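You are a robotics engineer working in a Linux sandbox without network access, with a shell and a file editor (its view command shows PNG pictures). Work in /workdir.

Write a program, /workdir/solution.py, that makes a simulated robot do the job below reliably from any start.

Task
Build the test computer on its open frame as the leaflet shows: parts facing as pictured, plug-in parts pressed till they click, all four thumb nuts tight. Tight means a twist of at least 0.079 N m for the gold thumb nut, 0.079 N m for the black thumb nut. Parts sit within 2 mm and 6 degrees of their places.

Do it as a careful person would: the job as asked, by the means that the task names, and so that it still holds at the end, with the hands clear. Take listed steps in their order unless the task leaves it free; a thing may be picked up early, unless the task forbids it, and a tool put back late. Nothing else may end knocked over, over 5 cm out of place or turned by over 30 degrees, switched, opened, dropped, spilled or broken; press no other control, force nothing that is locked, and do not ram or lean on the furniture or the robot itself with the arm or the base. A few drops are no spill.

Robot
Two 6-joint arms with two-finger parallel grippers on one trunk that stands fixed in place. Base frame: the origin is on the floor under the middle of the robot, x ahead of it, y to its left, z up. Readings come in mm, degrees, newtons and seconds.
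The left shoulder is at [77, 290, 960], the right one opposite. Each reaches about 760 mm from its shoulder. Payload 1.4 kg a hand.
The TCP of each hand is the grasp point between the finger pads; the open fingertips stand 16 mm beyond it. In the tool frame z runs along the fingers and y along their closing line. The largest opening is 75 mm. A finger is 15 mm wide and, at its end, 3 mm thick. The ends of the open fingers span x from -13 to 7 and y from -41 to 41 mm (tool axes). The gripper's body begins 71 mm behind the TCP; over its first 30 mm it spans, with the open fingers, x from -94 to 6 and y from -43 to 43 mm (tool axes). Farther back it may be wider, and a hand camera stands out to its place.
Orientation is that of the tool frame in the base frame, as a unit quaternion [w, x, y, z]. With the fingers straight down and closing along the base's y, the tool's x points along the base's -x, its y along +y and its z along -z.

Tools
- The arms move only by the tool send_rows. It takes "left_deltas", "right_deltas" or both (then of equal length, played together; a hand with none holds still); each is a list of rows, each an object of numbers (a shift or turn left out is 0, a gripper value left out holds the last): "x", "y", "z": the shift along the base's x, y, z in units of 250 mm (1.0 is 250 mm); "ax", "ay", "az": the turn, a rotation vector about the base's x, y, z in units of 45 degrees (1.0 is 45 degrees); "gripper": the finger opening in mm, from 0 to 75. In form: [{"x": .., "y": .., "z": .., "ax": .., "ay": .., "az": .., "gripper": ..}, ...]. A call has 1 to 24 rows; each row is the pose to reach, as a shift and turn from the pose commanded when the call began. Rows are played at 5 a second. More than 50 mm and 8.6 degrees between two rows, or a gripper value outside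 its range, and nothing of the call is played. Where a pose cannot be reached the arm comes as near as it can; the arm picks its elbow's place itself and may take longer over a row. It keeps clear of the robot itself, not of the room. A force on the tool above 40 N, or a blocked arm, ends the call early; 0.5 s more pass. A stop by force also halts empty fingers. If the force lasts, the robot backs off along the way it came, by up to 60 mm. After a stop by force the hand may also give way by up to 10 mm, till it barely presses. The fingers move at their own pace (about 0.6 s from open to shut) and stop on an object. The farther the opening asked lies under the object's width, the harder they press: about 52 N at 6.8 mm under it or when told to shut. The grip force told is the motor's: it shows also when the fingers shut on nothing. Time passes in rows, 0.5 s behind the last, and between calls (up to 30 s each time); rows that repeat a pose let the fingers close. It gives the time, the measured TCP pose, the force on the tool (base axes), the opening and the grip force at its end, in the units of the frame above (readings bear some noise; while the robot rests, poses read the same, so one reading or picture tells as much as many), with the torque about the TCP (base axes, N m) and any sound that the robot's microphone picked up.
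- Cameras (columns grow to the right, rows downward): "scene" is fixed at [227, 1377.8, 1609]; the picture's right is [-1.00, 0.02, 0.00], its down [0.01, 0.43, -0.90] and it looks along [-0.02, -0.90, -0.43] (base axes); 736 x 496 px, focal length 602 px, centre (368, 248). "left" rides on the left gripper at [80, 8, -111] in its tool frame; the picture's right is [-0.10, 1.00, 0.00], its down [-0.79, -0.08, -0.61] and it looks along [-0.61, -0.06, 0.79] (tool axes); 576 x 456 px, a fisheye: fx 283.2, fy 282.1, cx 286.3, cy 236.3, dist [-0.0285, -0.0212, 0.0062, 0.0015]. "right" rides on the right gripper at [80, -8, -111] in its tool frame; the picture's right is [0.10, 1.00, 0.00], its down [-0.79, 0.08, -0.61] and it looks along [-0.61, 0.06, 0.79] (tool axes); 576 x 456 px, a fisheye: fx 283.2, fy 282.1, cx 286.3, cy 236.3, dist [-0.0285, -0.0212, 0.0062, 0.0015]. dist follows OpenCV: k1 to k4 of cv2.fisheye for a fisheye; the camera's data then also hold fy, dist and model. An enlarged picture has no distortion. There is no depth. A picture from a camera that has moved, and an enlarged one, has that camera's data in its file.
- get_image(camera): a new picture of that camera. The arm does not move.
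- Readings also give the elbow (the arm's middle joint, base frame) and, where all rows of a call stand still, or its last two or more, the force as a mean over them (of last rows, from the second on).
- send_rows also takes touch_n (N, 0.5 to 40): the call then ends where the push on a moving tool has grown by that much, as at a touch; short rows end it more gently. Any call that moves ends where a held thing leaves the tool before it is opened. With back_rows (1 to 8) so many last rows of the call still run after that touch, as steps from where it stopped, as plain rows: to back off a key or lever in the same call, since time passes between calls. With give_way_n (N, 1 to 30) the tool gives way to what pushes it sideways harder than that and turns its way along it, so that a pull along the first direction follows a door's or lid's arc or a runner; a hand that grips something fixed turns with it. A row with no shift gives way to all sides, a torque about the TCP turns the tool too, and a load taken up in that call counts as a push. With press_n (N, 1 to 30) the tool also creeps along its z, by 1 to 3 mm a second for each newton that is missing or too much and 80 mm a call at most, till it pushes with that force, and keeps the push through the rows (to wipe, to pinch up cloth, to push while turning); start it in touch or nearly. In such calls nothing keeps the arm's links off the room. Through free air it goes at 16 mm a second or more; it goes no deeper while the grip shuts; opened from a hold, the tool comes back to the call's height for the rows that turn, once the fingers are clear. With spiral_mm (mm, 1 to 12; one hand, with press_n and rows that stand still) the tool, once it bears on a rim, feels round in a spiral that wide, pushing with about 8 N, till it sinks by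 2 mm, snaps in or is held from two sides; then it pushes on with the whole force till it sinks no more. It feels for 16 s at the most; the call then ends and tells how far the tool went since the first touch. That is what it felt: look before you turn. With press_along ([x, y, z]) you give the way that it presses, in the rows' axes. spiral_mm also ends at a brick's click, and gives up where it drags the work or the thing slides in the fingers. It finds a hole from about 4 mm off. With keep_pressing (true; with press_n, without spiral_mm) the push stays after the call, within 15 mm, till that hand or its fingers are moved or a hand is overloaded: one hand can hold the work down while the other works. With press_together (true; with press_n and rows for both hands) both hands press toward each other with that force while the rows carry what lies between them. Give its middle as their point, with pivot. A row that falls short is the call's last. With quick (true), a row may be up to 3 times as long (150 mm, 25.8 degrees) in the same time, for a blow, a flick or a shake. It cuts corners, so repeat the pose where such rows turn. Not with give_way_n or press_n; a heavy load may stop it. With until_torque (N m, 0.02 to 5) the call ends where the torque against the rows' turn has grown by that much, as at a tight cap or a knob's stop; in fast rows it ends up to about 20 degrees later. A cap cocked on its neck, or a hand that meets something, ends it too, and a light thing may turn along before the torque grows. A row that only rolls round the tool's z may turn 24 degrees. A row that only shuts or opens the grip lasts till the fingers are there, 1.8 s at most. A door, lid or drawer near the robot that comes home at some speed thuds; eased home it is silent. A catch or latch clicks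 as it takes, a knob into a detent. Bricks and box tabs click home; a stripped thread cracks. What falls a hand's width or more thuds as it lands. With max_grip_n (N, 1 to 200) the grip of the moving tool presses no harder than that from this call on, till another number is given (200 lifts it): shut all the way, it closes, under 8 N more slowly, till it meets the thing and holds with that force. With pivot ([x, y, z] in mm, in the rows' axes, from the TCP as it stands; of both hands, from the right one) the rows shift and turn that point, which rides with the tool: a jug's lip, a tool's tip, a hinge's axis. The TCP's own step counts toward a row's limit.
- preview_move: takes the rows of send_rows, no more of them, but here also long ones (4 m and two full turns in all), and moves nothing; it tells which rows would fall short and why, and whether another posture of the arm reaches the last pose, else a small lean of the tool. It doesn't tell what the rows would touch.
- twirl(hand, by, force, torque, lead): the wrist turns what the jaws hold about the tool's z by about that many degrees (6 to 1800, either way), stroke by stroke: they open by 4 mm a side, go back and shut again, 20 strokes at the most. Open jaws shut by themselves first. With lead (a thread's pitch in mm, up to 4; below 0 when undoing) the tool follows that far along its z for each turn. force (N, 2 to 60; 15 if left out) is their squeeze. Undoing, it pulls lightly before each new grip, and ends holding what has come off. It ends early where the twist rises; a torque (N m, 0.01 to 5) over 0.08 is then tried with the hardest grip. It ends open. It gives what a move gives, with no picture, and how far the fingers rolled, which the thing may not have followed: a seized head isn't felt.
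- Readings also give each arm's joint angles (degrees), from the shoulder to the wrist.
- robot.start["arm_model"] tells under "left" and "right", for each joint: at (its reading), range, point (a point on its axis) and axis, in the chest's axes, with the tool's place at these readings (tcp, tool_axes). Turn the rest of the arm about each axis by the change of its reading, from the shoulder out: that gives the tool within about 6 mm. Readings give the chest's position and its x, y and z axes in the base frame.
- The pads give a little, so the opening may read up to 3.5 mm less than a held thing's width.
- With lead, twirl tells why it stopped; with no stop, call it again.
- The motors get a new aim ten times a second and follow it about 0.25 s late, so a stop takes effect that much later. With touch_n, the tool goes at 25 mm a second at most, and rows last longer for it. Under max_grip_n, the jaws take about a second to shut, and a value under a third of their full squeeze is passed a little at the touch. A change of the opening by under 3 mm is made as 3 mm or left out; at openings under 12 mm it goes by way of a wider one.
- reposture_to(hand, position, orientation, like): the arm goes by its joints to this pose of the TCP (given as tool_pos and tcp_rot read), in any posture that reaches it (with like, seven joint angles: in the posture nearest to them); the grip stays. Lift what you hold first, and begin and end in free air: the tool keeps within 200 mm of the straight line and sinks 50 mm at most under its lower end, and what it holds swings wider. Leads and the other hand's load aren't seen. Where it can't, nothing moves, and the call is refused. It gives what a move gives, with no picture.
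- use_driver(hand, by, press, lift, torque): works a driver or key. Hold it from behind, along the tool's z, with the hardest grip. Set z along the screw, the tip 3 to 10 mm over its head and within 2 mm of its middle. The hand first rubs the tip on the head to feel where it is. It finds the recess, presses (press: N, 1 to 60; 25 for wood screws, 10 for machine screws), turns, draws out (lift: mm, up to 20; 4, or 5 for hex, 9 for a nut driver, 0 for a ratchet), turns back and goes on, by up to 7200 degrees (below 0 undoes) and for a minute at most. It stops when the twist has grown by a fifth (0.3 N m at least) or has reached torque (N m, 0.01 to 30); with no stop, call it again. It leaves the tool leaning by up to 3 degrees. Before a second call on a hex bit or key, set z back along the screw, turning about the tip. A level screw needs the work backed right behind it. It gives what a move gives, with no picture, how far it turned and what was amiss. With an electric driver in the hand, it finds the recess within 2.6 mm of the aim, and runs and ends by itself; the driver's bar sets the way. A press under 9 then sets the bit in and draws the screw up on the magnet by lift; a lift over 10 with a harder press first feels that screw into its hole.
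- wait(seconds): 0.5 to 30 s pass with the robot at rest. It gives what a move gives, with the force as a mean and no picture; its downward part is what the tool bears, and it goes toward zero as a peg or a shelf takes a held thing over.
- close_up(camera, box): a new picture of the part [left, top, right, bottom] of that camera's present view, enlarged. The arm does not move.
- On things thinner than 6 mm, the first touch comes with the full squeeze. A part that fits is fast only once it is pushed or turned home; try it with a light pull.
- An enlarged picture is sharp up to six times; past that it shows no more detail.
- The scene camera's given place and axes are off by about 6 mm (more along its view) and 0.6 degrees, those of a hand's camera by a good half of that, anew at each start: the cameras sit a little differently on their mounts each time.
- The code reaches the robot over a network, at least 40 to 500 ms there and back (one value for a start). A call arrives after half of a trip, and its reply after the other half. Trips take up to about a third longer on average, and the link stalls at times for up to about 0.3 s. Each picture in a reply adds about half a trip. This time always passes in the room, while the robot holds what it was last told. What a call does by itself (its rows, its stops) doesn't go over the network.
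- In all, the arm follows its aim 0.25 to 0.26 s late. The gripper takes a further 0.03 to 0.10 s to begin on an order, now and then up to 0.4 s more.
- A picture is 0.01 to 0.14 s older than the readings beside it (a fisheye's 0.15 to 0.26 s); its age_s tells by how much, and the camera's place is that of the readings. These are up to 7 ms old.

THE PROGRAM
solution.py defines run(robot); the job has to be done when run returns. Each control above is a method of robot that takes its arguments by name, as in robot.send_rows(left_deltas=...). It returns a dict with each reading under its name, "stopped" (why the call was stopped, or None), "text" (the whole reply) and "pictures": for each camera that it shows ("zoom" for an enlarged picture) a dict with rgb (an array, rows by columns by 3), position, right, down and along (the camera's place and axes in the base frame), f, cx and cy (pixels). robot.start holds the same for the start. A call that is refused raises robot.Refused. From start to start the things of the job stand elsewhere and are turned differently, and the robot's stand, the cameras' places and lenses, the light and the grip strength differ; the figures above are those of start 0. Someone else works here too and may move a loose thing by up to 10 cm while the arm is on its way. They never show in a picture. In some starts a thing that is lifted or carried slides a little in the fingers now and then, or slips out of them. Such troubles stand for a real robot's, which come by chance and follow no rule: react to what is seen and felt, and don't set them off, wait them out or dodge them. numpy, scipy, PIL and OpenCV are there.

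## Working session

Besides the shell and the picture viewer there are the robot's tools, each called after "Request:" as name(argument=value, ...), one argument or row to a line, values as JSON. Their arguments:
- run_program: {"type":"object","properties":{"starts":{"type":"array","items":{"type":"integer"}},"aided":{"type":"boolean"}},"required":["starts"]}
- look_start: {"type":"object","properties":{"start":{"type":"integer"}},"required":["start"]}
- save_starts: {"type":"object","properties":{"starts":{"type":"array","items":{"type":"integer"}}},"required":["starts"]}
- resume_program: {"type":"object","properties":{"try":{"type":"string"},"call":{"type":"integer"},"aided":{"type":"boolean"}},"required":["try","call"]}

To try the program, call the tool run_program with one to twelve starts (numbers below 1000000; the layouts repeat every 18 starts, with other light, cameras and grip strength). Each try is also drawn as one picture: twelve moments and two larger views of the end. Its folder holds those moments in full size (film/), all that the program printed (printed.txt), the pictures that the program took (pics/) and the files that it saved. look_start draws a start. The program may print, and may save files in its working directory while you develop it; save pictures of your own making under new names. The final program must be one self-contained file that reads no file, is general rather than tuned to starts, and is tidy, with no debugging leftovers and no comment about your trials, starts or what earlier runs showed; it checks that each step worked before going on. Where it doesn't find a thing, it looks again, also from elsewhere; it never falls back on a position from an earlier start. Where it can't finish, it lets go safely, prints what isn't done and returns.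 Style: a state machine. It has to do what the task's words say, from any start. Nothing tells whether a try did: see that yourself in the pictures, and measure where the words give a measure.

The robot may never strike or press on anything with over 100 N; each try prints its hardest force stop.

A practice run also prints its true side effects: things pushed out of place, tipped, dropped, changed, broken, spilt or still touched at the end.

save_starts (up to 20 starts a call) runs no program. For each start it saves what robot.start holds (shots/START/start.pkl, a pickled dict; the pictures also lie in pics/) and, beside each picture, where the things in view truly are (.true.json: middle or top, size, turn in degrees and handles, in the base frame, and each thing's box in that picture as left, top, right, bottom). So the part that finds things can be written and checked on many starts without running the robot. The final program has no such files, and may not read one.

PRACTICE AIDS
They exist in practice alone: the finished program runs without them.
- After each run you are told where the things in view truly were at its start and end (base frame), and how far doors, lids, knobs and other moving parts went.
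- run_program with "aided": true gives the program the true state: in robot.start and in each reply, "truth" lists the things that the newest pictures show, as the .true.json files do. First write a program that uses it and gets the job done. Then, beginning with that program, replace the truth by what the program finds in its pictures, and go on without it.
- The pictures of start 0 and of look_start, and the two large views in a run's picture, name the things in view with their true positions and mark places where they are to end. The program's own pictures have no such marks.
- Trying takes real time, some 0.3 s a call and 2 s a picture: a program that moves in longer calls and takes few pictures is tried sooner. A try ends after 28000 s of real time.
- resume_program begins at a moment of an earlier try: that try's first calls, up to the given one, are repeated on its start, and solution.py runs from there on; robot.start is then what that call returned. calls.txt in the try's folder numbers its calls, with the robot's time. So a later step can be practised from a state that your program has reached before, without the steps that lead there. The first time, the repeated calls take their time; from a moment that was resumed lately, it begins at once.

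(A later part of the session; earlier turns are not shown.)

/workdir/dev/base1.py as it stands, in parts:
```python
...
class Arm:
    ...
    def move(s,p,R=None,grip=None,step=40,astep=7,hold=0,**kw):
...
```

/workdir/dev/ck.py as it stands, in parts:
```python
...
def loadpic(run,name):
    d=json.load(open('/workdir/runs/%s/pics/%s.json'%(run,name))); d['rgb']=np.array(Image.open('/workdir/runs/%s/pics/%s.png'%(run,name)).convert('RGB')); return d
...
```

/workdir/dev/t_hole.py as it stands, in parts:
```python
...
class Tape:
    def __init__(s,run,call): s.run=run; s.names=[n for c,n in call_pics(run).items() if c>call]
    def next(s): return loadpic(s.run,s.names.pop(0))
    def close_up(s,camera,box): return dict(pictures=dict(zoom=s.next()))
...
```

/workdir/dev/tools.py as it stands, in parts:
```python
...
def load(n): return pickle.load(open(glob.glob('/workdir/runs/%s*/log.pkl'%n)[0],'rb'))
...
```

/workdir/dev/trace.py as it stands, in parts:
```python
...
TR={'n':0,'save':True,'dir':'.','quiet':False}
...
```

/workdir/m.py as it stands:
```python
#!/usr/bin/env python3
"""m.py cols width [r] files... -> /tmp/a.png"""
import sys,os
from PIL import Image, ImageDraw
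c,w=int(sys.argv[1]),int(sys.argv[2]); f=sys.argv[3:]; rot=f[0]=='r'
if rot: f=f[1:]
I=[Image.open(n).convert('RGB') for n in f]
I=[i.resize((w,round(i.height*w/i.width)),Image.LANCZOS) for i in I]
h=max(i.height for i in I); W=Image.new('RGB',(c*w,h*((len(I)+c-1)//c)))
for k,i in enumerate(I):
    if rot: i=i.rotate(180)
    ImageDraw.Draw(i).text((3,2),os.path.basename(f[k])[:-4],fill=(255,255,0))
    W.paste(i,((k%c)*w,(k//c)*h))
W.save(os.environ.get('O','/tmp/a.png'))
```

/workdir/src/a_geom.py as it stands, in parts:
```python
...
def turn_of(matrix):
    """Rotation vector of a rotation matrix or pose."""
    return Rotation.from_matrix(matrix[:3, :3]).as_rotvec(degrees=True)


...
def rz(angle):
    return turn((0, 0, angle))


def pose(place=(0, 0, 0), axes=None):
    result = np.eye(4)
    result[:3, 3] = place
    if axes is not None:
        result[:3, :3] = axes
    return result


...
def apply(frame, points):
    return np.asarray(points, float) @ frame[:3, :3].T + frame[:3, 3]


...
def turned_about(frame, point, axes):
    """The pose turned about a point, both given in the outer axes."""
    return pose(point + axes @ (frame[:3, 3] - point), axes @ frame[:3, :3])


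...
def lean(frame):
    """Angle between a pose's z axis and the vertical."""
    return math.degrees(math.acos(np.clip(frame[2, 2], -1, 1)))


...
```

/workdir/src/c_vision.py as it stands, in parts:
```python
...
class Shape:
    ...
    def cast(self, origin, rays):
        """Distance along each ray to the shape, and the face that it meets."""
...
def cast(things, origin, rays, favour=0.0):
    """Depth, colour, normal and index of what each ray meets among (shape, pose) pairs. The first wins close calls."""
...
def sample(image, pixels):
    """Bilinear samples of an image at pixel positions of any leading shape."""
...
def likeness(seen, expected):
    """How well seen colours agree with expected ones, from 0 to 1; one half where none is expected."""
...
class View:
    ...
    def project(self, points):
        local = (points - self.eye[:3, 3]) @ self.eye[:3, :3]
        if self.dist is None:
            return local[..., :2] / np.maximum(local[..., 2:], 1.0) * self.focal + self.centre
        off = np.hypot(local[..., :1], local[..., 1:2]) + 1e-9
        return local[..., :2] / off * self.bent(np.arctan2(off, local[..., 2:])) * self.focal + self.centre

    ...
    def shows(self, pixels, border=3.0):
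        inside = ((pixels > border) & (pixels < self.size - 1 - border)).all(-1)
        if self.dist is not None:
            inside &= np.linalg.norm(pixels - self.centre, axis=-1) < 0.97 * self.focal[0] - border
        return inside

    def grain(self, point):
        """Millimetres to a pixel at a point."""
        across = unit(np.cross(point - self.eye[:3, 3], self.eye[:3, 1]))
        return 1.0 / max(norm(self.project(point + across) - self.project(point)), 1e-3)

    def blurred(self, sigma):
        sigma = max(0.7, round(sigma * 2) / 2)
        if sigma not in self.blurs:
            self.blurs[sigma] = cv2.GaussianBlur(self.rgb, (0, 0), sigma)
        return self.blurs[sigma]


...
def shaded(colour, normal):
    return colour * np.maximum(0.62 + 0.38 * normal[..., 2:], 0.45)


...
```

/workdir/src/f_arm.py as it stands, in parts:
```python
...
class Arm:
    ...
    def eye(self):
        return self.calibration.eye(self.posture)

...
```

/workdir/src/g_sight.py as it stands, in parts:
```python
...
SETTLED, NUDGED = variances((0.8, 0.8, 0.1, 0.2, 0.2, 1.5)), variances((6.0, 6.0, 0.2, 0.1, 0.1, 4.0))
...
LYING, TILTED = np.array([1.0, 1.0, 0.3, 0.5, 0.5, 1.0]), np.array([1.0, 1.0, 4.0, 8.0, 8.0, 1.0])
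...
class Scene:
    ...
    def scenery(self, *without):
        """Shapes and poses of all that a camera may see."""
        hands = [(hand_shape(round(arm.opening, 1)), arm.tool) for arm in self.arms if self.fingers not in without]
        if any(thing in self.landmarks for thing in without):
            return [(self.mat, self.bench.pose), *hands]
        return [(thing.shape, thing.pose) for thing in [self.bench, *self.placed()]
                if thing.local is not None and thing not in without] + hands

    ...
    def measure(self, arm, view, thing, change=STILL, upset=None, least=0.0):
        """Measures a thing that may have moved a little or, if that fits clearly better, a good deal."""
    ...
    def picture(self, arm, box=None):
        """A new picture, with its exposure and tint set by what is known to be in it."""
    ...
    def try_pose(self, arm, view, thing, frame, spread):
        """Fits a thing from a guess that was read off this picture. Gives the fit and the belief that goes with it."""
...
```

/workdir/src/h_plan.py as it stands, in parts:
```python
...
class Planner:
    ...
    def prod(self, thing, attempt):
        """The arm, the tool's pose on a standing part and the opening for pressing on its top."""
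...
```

View /tmp/a.png

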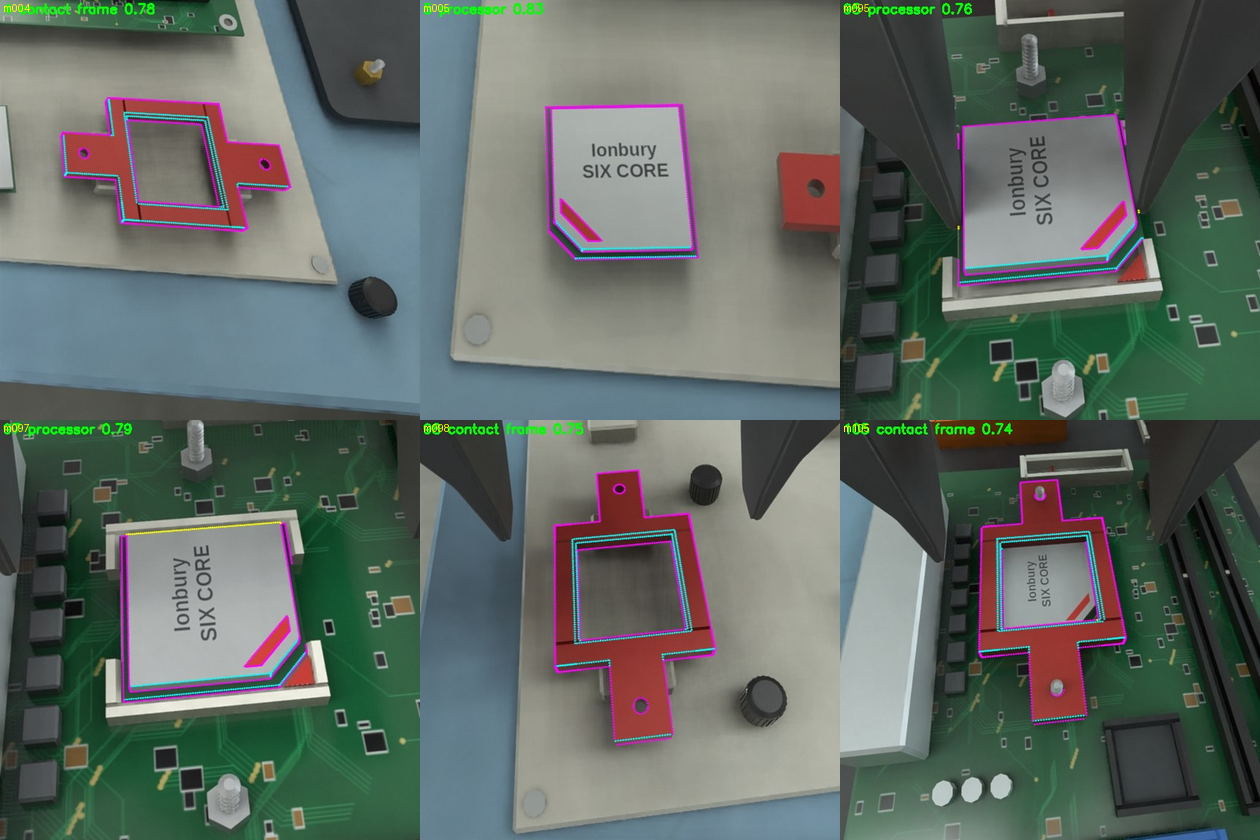

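```bash
cd /workdir && cat > dev/t_twin.py <<'E'
exec(open('/workdir/dev/t_hole.py').read().split("if __name__")[0])
def twins(kind):
    shape=kind.shape; size=shape.high-shape.low; out=[]
    for flip in Rotation.create_group("O").as_matrix():
        if np.abs(np.abs(flip@size)-size).max()<0.08*size.max() or False:
            if not any(np.abs(flip-each@rz(360*k/min(kind.repeats,4))).max()<.1 for each in [np.eye(3)]+[o[:3,:3] for o in out] for k in range(min(kind.repeats,4))):
                out.append(turned_about(pose(),shape.middle,flip))
    return out
def favours(S,view,thing,frames):
    px=view.project(apply(frames[0],thing.shape.corners)); grid=np.stack(np.meshgrid(*np.linspace(px.min(0),px.max(0),90).T),-1).reshape(-1,2)
    rays,origin=view.rays(grid),view.eye[:3,3]; far=cast(S.scenery(thing),origin,rays)[0]; seen=sample(view.blurred(1.0),grid)
    ex=[]
    for f in frames:
        d,c,n,_=cast([(thing.shape,f)],origin,rays); e=shaded(c,n); e[d>far+3]=np.nan; ex.append(e)
    both=~np.isnan(ex[0][:,0]+ex[1][:,0])&view.shows(grid)
    differ=both&(likeness(np.nan_to_num(ex[0]),ex[1])<.45)
    area=np.prod(np.ptp(px,axis=0))/8100*view.grain(thing.middle)**2
    return differ.sum()*area,(likeness(seen,ex[1])-likeness(seen,ex[0]))[differ].mean() if differ.any() else 0
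if __name__=='__main__':
  for run in sys.argv[1:]:
    todo=[(int(m.group(1)),m.group(2)) for m in re.finditer(r'== checkpoint (\d+) pick (.*) t=',open('/workdir/runs/%s/printed.txt'%run).read())]
    done=set()
    for call,name in todo:
        if name in done and 'nut' in name or name=='mainboard': continue
        done.add(name)
        job=ck(run,call); t=job.thing; arm=job.move.arm; S=job.scene
        arm.robot=Tape(run,call); TR['quiet']=True
        v=S.picture(arm,[0,0,9,9])
        if not S.measure(arm,v,t,SETTLED,NUDGED): print(call,name,'no'); continue
        F=t.pose.copy(); m0=S.try_pose(arm,v,t,F,LYING); print(call,name,'lean%d q%.2f s%.2f'%(lean(F),m0.quality,m0.support),end=' | ')
        for T in twins(t.kind):
            m=S.try_pose(arm,v,t,F@T,LYING); t.local=F
            print('%s q%.2f s%.2f a%.0f f%.2f'%(turn_of(T).round().astype(int).tolist(),m.quality,m.support,*favours(S,v,t,[m0.frame,m.frame])),end=' | ')
        print()
E
OMP_NUM_THREADS=1 python3 dev/t_twin.py 054_start30 2>&1 | cut -c1-330
```

```text
70 heat sink no
79 heat sink lean0 q0.75 s0.72 | [180, 0, 0] q0.42 s0.29 a0 f0.00 | 
97 black nut lean0 q0.59 s0.65 | [180, 0, 0] q0.53 s0.57 a0 f0.00 | 
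130 gold nut lean0 q0.65 s0.58 | [180, 0, 0] q0.54 s0.50 a15 f-0.96 | 
201 button lean89 q0.62 s0.73 | [180, 0, 0] q0.36 s0.69 a145 f-0.86 | 
362 processor no
384 contact frame no
407 heat sink lean0 q0.70 s0.69 | [180, 0, 0] q0.37 s0.26 a0 f0.00 | 
530 power module no
564 memory no
615 memory no
667 cooler no
713 fan no
759 button lean0 q0.72 s0.80 | [180, 0, 0] q0.46 s0.71 a140 f-0.92 | 
776 button lean0 q0.70 s0.79 | [180, 0, 0] q0.44 s0.69 a138 f-0.93 | 
815 drive no
840 card no
```

```bash
cd /workdir && python3 - <<'E'
s=open('dev/t_hole.py').read()
s=s.replace("def next(s): return loadpic(s.run,s.names.pop(0))","def next(s): return loadpic(s.run,s.names[0])")
open('dev/t_hole.py','w').write(s)
E
OMP_NUM_THREADS=1 python3 dev/t_twin.py 054_start30 052_start26 2>&1 | cut -c1-400
```

```text
70 heat sink no
79 heat sink lean0 q0.75 s0.73 | [180, 0, 0] q0.42 s0.30 a0 f0.00 | 
97 black nut lean0 q0.57 s0.62 | [180, 0, 0] q0.52 s0.57 a0 f-0.71 | 
130 gold nut lean0 q0.65 s0.58 | [180, 0, 0] q0.53 s0.48 a14 f-0.96 | 
201 button lean89 q0.62 s0.73 | [180, 0, 0] q0.37 s0.72 a145 f-0.85 | 
362 processor lean0 q0.81 s0.76 | [180, 0, 0] q0.23 s0.33 a1307 f-0.81 | [0, 180, 0] q0.21 s0.28 a1304 f-0.81 | [0, 0, 180] q0.61 s0.51 a100 f-0.86 | [0, 0, 90] q0.63 s0.52 a96 f-0.85 | [0, 0, -90] q0.60 s0.49 a121 f-0.88 | [127, 127, 0] q0.25 s0.31 a1305 f-0.81 | [127, -127, 0] q0.29 s0.41 a1314 f-0.81 | 
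384 contact frame lean0 q0.75 s0.74 | [180, 0, 0] q0.75 s0.74 a2 f-0.06 | 
407 heat sink lean0 q0.69 s0.70 | [180, 0, 0] q0.38 s0.26 a0 f0.00 | 
530 power module lean0 q0.60 s0.54 | [180, 0, 0] q0.36 s0.25 a86 f-0.51 | [0, 180, 0] q0.29 s0.16 a199 f-0.64 | [0, 0, 180] q0.31 s0.22 a75 f-0.24 | 
564 memory lean4 q0.79 s0.75 | [180, 0, 0] q0.38 s0.30 a236 f-0.95 | [0, 180, 0] q0.40 s0.34 a241 f-0.94 | [0, 0, 180] q0.45 s0.46 a348 f-0.91 | 
615 memory lean2 q0.74 s0.70 | [180, 0, 0] q0.34 s0.26 a235 f-0.93 | [0, 180, 0] q0.38 s0.33 a247 f-0.90 | [0, 0, 180] q0.44 s0.45 a366 f-0.84 | 
667 cooler lean121 q0.62 s0.53 | [180, 0, 0] q0.22 s0.17 a1328 f-0.90 | [0, 180, 0] q0.22 s0.14 a2345 f-0.66 | [0, 0, 180] q0.20 s0.10 a1242 f-0.77 | 
713 fan lean0 q0.83 s0.80 | [180, 0, 0] q0.80 s0.75 a0 f0.00 | [0, 180, 0] q0.83 s0.80 a0 f0.00 | [0, 0, 180] q0.80 s0.76 a0 f0.00 | [90, 0, 0] q0.80 s0.76 a0 f0.00 | [-90, 0, 0] q0.83 s0.80 a0 f0.00 | [0, 127, 127] q0.80 s0.76 a0 f0.00 | [0, 127, -127] q0.80 s0.76 a0 f0.00 | 
759 button lean0 q0.73 s0.80 | [180, 0, 0] q0.46 s0.71 a140 f-0.92 | 
776 button lean0 q0.70 s0.78 | [180, 0, 0] q0.44 s0.68 a138 f-0.92 | 
815 drive lean0 q0.68 s0.59 | [180, 0, 0] q0.25 s0.24 a198 f-0.83 | [0, 180, 0] q0.27 s0.19 a203 f-0.83 | [0, 0, 180] q0.47 s0.44 a210 f-0.82 | 
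840 card lean1 q0.67 s0.73 | [180, 0, 0] q0.32 s0.28 a104 f-0.36 | [0, 180, 0] q0.33 s0.31 a1248 f-0.53 | [0, 0, 180] q0.41 s0.30 a117 f-0.71 | 
90 gold nut lean0 q0.64 s0.57 | [180, 0, 0] q0.55 s0.52 a14 f-0.99 | 
107 black nut lean0 q0.55 s0.68 | [180, 0, 0] q0.52 s0.66 a0 f-0.62 | 
125 button lean89 q0.72 s0.80 | [180, 0, 0] q0.47 s0.47 a71 f0.01 | 
141 button lean89 q0.55 s0.59 | [180, 0, 0] q0.34 s0.34 a17 f-0.64 | 
364 processor lean0 q0.80 s0.82 | [180, 0, 0] q0.24 s0.27 a1160 f-0.77 | [0, 180, 0] q0.19 s0.24 a1153 f-0.77 | [0, 0, 180] q0.64 s0.58 a79 f-0.86 | [0, 0, 90] q0.65 s0.59 a77 f-0.86 | [0, 0, -90] q0.61 s0.55 a110 f-0.82 | [127, 127, 0] q0.21 s0.23 a1161 f-0.77 | [127, -127, 0] q0.30 s0.39 a1136 f-0.77 | 
387 contact frame lean0 q0.73 s0.78 | [180, 0, 0] q0.65 s0.62 a1 f0.52 | 
410 contact frame lean3 q0.64 s0.69 | [180, 0, 0] q0.58 s0.57 a1 f0.36 | 
433 heat sink lean179 q0.55 s0.49 | [180, 0, 0] q0.70 s0.66 a0 f0.00 | 
453 heat sink no
461 heat sink lean90 q0.36 s0.22 | [180, 0, 0] q0.32 s0.19 a4 f0.17 | 
469 heat sink lean90 q0.37 s0.24 | [180, 0, 0] q0.33 s0.20 a6 f0.25 | 
485 heat sink lean0 q0.70 s0.69 | [180, 0, 0] q0.41 s0.31 a0 f0.00 | 
664 power module lean0 q0.62 s0.53 | [180, 0, 0] q0.34 s0.25 a101 f-0.64 | [0, 180, 0] q0.26 s0.13 a176 f-0.67 | [0, 0, 180] q0.28 s0.20 a66 f-0.25 | 
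698 memory lean4 q0.75 s0.74 | [180, 0, 0] q0.35 s0.30 a306 f-0.92 | [0, 180, 0] q0.37 s0.34 a315 f-0.90 | [0, 0, 180] q0.65 s0.62 a101 f-0.46 | 
730 memory lean2 q0.78 s0.75 | [180, 0, 0] q0.38 s0.33 a316 f-0.92 | [0, 180, 0] q0.40 s0.36 a315 f-0.93 | [0, 0, 180] q0.67 s0.64 a99 f-0.39 | 
760 cooler lean118 q0.67 s0.67 | [180, 0, 0] q0.26 s0.19 a1960 f-0.60 | [0, 180, 0] q0.25 s0.18 a3946 f-0.43 | [0, 0, 180] q0.43 s0.45 a2124 f-0.63 | 
813 fan lean0 q0.84 s0.78 | [180, 0, 0] q0.84 s0.79 a0 f0.00 | [0, 180, 0] q0.84 s0.79 a0 f0.00 | [0, 0, 180] q0.84 s0.78 a0 f0.00 | [90, 0, 0] q0.84 s0.79 a0 f0.00 | [-90, 0, 0] q0.84 s0.78 a0 f0.00 | [0, 127, 127] q0.84 s0.78 a0 f0.00 | [0, 127, -127] q0.84 s0.79 a0 f0.00 | 
842 fan lean0 q0.83 s0.89 | [180, 0, 0] q0.83 s0.89 a0 f0.00 | [0, 180, 0] q0.83 s0.89 a0 f0.00 | [0, 0, 180] q0.83 s0.89 a0 f0.00 | [90, 0, 0] q0.83 s0.89 a0 f0.00 | [-90, 0, 0] q0.83 s0.89 a0 f0.00 | [0, 127, 127] q0.83 s0.89 a0 f0.00 | [0, 127, -127] q0.83 s0.89 a0 f0.00 | 
869 fan lean0 q0.84 s0.89 | [180, 0, 0] q0.84 s0.89 a0 f0.00 | [0, 180, 0] q0.84 s0.89 a0 f0.00 | [0, 0, 180] q0.84 s0.89 a0 f0.00 | [90, 0, 0] q0.84 s0.89 a0 f0.00 | [-90, 0, 0] q0.84 s0.89 a0 f0.00 | [0, 127, 127] q0.84 s0.89 a0 f0.00 | [0, 127, -127] q0.84 s0.89 a0 f0.00 | 
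892 button lean0 q0.76 s0.84 | [180, 0, 0] q0.54 s0.68 a95 f-0.86 | 
921 drive lean0 q0.75 s0.70 | [180, 0, 0] q0.41 s0.48 a564 f-0.84 | [0, 180, 0] q0.41 s0.46 a553 f-0.83 | [0, 0, 180] q0.51 s0.52 a297 f-0.78 | 
953 card lean0 q0.76 s0.79 | [180, 0, 0] q0.44 s0.40 a111 f-0.52 | [0, 180, 0] q0.53 s0.58 a1551 f-0.43 | [0, 0, 180] q0.44 s0.37 a1182 f-0.42 | 
```

```bash
cd /workdir && sed -n '/^def fan_model/,/^def /p' src/d_models.py; grep -hE "(meas|iden) fan" runs/054_start30/printed.txt | cut -c1-110; grep -hE "(meas|iden) fan" runs/052_start51/printed.txt | head -5| cut -c1-110;  grep -hE "(meas|iden) fan" runs/045_start22/printed.txt | head -12| cut -c1-110; python3 - <<'E'
import json,glob
for n in (0,3,4,6,7,9,13,15,17,1):
    for f in glob.glob('/workdir/shots/%d/pics/*scene*.true.json'%n)[:1]:
        d=json.load(open(f)); d=d if isinstance(d,list) else d.get('things',d)
        print(n,[{k:v for k,v in t.items() if k!='box'} for t in d if 'fan' in t['name']])
E
```

```text
def fan_model():
    """Origin: the fan's middle. The grille with the bright hub faces -x."""
    solids = [box((-12.5, 12.5), (-40, 40), (-40, 40), (46, 48, 48))]
    for side, hub in ((-1, SILVER), (1, (46, 48, 48))):
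        face = pose((12.5 * side, 0, 0), ry(90 * side))
        solids += [rod(0, 0, 75, (0, 0.02), None, face, sharp=False), rod(0, 0, 27.6, (0, 0.5), hub, face, sharp=side < 0)]
        solids += [rod(i * 35.4, j * 35.4, 6, (0, 0.05), SILVER, face, sides=10) for i in (1, -1) for j in (1, -1)]
    return Shape(solids)


def board_tray_model():
017 meas fan           ok  q0.73 s0.69 c0.77 n460 su1.1 tw[ 3.9  1.1 -0.2  0.5  0.2  0.3] @[ 499.1 -126.6  783
195 meas fan           ok  q0.82 s0.77 c0.86 n308 su0.4 tw[ 0.1  0.4 -0.2 -0.1 -0.  -0. ] @[ 495.5 -127.5  783
196 meas fan           ok  q0.80 s0.77 c0.82 n302 su0.8 tw[-0.4  0.2 -0.7 -0.1  0.1  0. ] @[ 495.1 -127.4  783
198 meas fan           ok  q0.76 s0.75 c0.76 n344 su0.3 tw[ 0.1 -0.2 -0.2  0.  -0.1 -0. ] @[411.5  94.1 873.1]
200 meas fan           ok  q0.73 s0.70 c0.77 n347 su0.3 tw[ 0.   0.1 -0.1 -0.1 -0.   0. ] @[416.8  94.4 857.8]
202 meas fan           ok  q0.78 s0.74 c0.83 n356 su0.9 tw[-0.1 -0.1 -3.3  0.1 -0.  -0.2] @[416.8  92.6 840.2]
204 meas fan           ok  q0.66 s0.69 c0.64 n440 su0.9 tw[-0.2  0.1  0.4 -0.1  0.1 -0. ] @[417.   92.9 840.7]
206 meas fan           ok  q0.67 s0.71 c0.64 n447 su1.1 tw[-0.1  0.1  1.1 -0.   0.3 -0.2] @[417.4  93.1 839.2]
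029 meas fan           BAD q0.14 s0.07 c0.28 n544 su0.3 tw[ 0.2  0.   0.1 -0.1  0.3  0. ] @[ 512.7 -179.7  784
031 iden fan           ok  q0.73 s0.86 c0.61 n343 su1.6 tw[-7.1  0.7 -0.5  0.8  0.1 10.8] @[ 801.3 -177.2  752
291 meas fan           ok  q0.61 s0.60 c0.63 n565 su2.9 tw[ 5.7  0.1  0.4 -0.2 -0.   0.1] @[ 807.8 -177.7  752
292 meas fan           ok  q0.68 s0.77 c0.60 n425 su1.0 tw[ 0.1  0.7 -0.5  0.2 -0.1  0.4] @[ 806.3 -177.1  749
294 meas fan           ok  q0.67 s0.73 c0.61 n447 su1.0 tw[-6.9 -2.7  0.5  0.   0.1 -0.4] @[ 792.1 -181.5  750
024 meas fan           BAD q0.12 s0.06 c0.21 n466 su0.4 tw[-0.2 -0.2 -0.1  0.2  0.1  0.1] @[ 438.4 -179.   783
028 iden fan           BAD q0.30 s0.41 c0.21 n66 su3.8 tw[ 15.1   1.3   0.6   7.2  17.8 -14.2] @[ 731.1 -138.9
032 iden fan           BAD q0.38 s0.40 c0.36 n178 su1.5 tw[ 0.5  0.7 -1.1  0.5 -0.9 14.6] @[ 475.4 -303.   782
035 iden fan           ok  q0.75 s0.85 c0.65 n344 su0.6 tw[ 1.2  0.1 -1.3  0.5  0.2  2.5] @[ 318.9 -434.5  751
202 meas fan           ok  q0.73 s0.68 c0.79 n504 su1.1 tw[ 0.8 -1.1  1.3 -0.3 -0.3  0. ] @[ 321.  -435.6  753
203 meas fan           ok  q0.74 s0.71 c0.77 n491 su1.4 tw[-0.9  2.6  1.9 -0.1 -0.4 -3.6] @[ 332.9 -403.9  754
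204 meas fan           ok  q0.71 s0.69 c0.72 n617 su0.9 tw[ 0.2 -0.1  0.5  0.4  0.1 -0.3] @[ 333.  -403.9  753
205 meas fan           ok  q0.83 s0.87 c0.80 n376 su0.7 tw[ 0.3 -1.4 -1.   0.2 -0.2  0.1] @[ 334.1 -351.4  783
206 meas fan           ok  q0.82 s0.87 c0.77 n461 su0.5 tw[-0.2  0.3 -0.4  0.1 -0.  -0. ] @[ 333.9 -350.9  782
207 meas fan           ok  q0.77 s0.82 c0.71 n494 su0.9 tw[ 0.  -0.5  0.  -0.1 -0.1  0. ] @[ 333.9 -351.4  783
208 meas fan           ok  q0.66 s0.84 c0.51 n454 su0.5 tw[ 0.1  0.   0.   0.1 -0.5 -0.1] @[ 421.2 -420.1  804
209 meas fan           ok  q0.87 s0.89 c0.85 n373 su1.1 tw[-0.2 -1.1 -1.4 -0.2  0.2 -0.2] @[ 419.4 -420.   778
0 [{'name': 'cooler fan', 'centre': [432.0, -299.0, 755.0], 'size': [80.0, 25.0, 80.0], 'yaw': -7.0, 'tilt': 93, 'foot_top_z': [740.0, 769.0]}]
3 [{'name': 'cooler fan', 'centre': [397.0, -178.0, 754.0], 'size': [80.0, 25.0, 80.0], 'yaw': 84.0, 'tilt': 85, 'foot_top_z': [738.0, 771.0]}]
4 [{'name': 'cooler fan', 'centre': [335.0, -436.0, 752.0], 'size': [80.0, 25.0, 80.0], 'yaw': 166.0, 'tilt': 90, 'foot_top_z': [740.0, 765.0]}]
6 [{'name': 'cooler fan', 'centre': [534.0, -427.0, 752.0], 'size': [80.0, 25.0, 80.0], 'yaw': -5.0, 'tilt': 90, 'foot_top_z': [740.0, 765.0]}]
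7 [{'name': 'cooler fan', 'centre': [524.0, -262.0, 755.0], 'size': [80.0, 25.0, 80.0], 'yaw': -127.0, 'tilt': 89, 'foot_top_z': [740.0, 769.0]}]
9 [{'name': 'cooler fan', 'centre': [712.0, -278.0, 756.0], 'size': [80.0, 25.0, 80.0], 'yaw': -9.0, 'tilt': 89, 'foot_top_z': [740.0, 772.0]}]
13 [{'name': 'cooler fan', 'centre': [453.0, -386.0, 752.0], 'size': [80.0, 25.0, 80.0], 'yaw': -135.0, 'tilt': 90, 'foot_top_z': [740.0, 765.0]}]
15 [{'name': 'cooler fan', 'centre': [791.0, -180.0, 752.0], 'size': [80.0, 25.0, 80.0], 'yaw': -145.0, 'tilt': 90, 'foot_top_z': [740.0, 765.0]}]
17 [{'name': 'cooler fan', 'centre': [356.0, -21.0, 752.0], 'size': [80.0, 25.0, 80.0], 'yaw': 92.0, 'tilt': 90, 'foot_top_z': [740.0, 765.0]}]
1 [{'name': 'cooler fan', 'centre': [502.0, -80.0, 784.0], 'size': [80.0, 25.0, 80.0], 'yaw': -90.0, 'tilt': 0, 'foot_top_z': [744.0, 824.0]}]
```

```bash
cd /workdir && ./m.py 4 320 runs/054_start30/m017.jpg runs/054_start30/m195.jpg runs/054_start30/m204.jpg runs/054_start30/m206.jpg runs/052_start51/m031.jpg runs/052_start51/m292.jpg runs/045_start22/m035.jpg runs/045_start22/m202.jpg runs/045_start22/m205.jpg runs/045_start22/m206.jpg runs/045_start22/m208.jpg runs/045_start22/m209.jpg
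```

```text
(no output)
```

View /tmp/a.png

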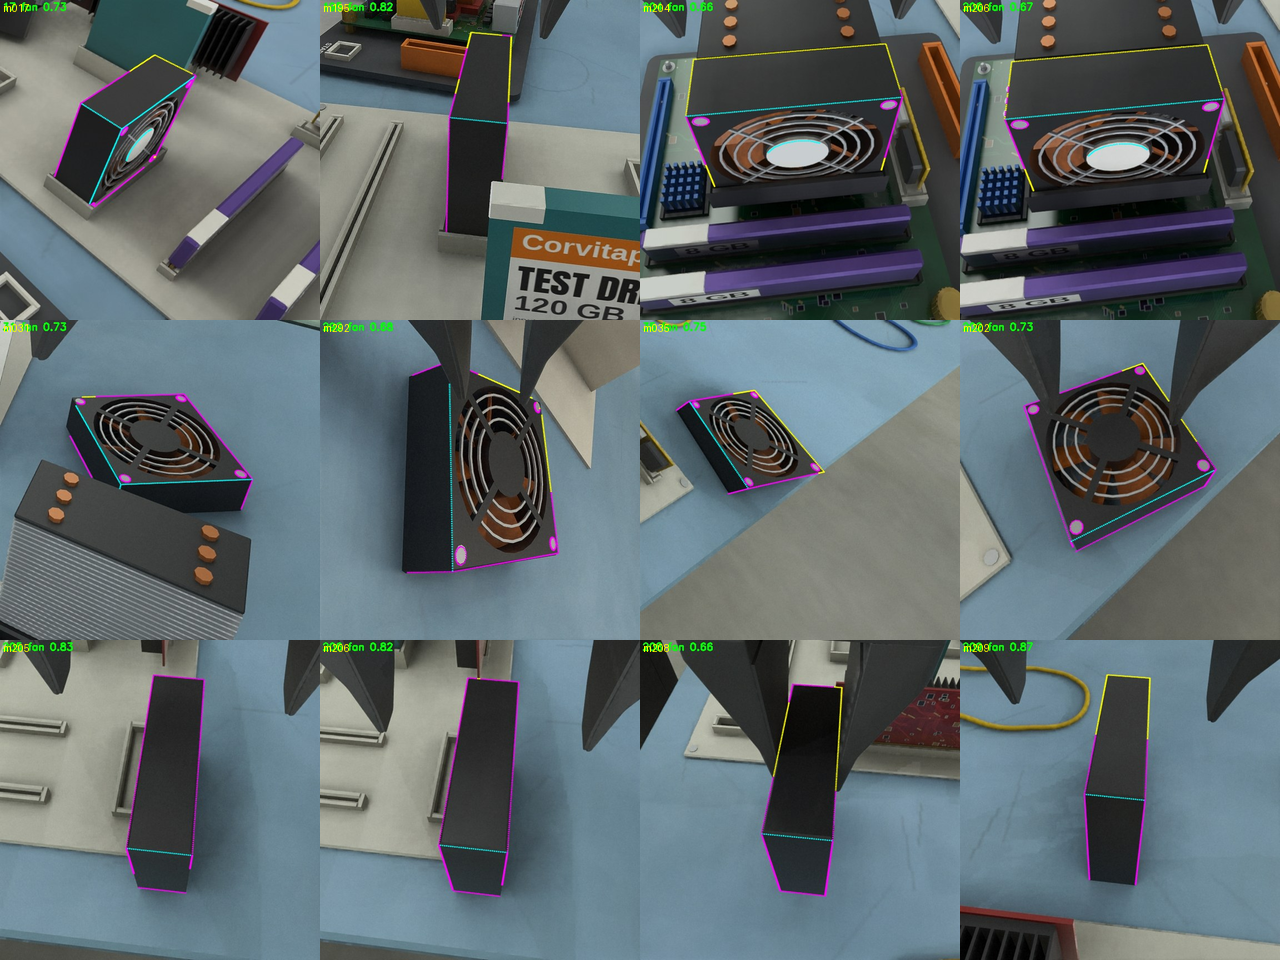

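```bash
cd /workdir && for r in 045_start22 049_start23 049_start24 050_start25 052_start26 052_start51; do echo "## $r"; grep -nE "checkpoint.* fan|GIVING|heard: snap|^Trouble.*fan" runs/$r/printed.txt | awk '/fan/{p=1} p' | cut -c1-130 | head -24 | awk '{printf "%s; ", $0} END{print ""}' | sed 's/== checkpoint//g; s/real=[0-9]*//g' | cut -c1-1100; done
```

```text
## 045_start22
484: 527 coax fan t=1057 ; 486: 527 drag fan t=1057 ; 491: 538 coax fan t=1082 ; 493: 538 tip_up fan t=1082 ; 499: 549 pick fan t=1105 ; 506: 558 put_down fan t=1126 ; 509: 565 pick fan t=1147 ; 516: 576 deliver fan t=1169 ; 519: 578 recover fan t=1173 ; 520: 579 search fan t=1174 ; 522: 583 search fan t=1180 ; 527: 589 search fan t=1186 ; 529: 593 search fan t=1196 ; 530: 597 search fan t=1203 ; 531: 601 search fan t=1209 ; 533: 606 search fan t=1216 ; 534: 609 search fan t=1223 ; 535: 614 search fan t=1229 ; 537: 618 search fan t=1237 ; 538: 622 search fan t=1246 ; 539: 625 search fan t=1252 ; 542: 630 search fan t=1257 ; 544: 633 search fan t=1264 ; 547: 637 search fan t=1270 ; 
## 049_start23

## 049_start24
599: 720 coax fan t=1726 ; 601: 720 drag fan t=1726 ; 606: 733 coax fan t=1762 ; 608: 733 drag fan t=1762 ; 613: 743 coax fan t=1785 ; 615: 743 tip_up fan t=1785 ; 621: 754 pick fan t=1810 ; 629: 764 put_down fan t=1837 ; 632: 772 pick fan t=1867 ; 641: 784 deliver fan t=1896 ; 653: 798 recover fan t=1939 ; 655: 799 deliver fan t=1940 ; 667: 811 recover fan t=1976 ; 669: 812 deliver fan t=1978 ; 670: 812 put_down fan t=1978 ; 673: 820 pick fan t=1998 ; 684: 833 deliver fan t=2027 ; 696: 847 check fan t=2064 ; 700: 849 press fan t=2066 ; 705:   #861 send_rows ['heard: snap'] None []; 706:press 27.0 [-1.53 -0.2  -3.95] [ 0.21  0.29 -0.14] [ 0.6  0.2 25.9] heard: snap; 707: 863 check fan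 t=2100 ; 756:   #923 send_rows ['heard: snap'] None []; 757:bear 27.0 [-0.74  0.82] [-2.73 -2.53] [-2.  -1.9 24.6] heard: snap; 
## 050_start25

## 052_start26
741: 813 pick fan t=1872 ; 748: 823 deliver fan t=1897 ; 754:Trouble in 'deliver': the fan is caught on its way down; 755: 828 recover fan t=1909 ; 757: 829 deliver fan t=1911 ; 763:Trouble in 'deliver': the fan is caught on its way down; 764: 833 recover fan t=1920 ; 766: 834 deliver fan t=1922 ; 767: 834 put_down fan t=1922 ; 770: 842 pick fan t=1942 ; 776: 850 deliver fan t=1955 ; 782:Trouble in 'deliver': the fan is caught on its way down; 783: 855 recover fan t=1969 ; 785: 856 deliver fan t=1971 ; 791:Trouble in 'deliver': the fan is caught on its way down; 792: 860 recover fan t=1980 ; 794: 861 deliver fan t=1981 ; 795: 861 put_down fan t=1981 ; 798: 869 pick fan t=2002 ; 805: 878 deliver fan t=2018 ; 811:Trouble in 'deliver': the fan is caught on its way down; 812: 883 recover fan t=2031 ; 813:!!!! GIVING UP fan; 815: 884 deliver fan t=2032 ; 
## 052_start51
919: 953 coax fan t=2410 ; 921: 953 drag fan t=2410 ; 924: 956 recover fan t=2422 ; 925: 957 review fan t=2425 ; 929: 963 search fan t=2431 ; 932: 966 search fan t=2438 ; 938: 969 search fan t=2445 ; 944: 973 coax fan t=2458 ; 946: 973 drag fan t=2458 ; 950: 981 recover fan t=2486 ; 951: 982 review fan t=2488 ; 955: 987 coax fan t=2496 ; 957: 987 drag fan t=2496 ; 961: 994 recover fan t=2517 ; 962: 995 review fan t=2520 ; 966: 1000 coax fan t=2526 ; 968: 1000 drag fan t=2526 ; 972: 1007 recover fan t=2546 ; 973: 1008 review fan t=2549 ; 978: 1014 coax fan t=2555 ; 980: 1014 drag fan t=2555 ; 984: 1023 recover fan t=2582 ; 985: 1024 review fan t=2585 ; 988:!!!! GIVING UP fan; 
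```

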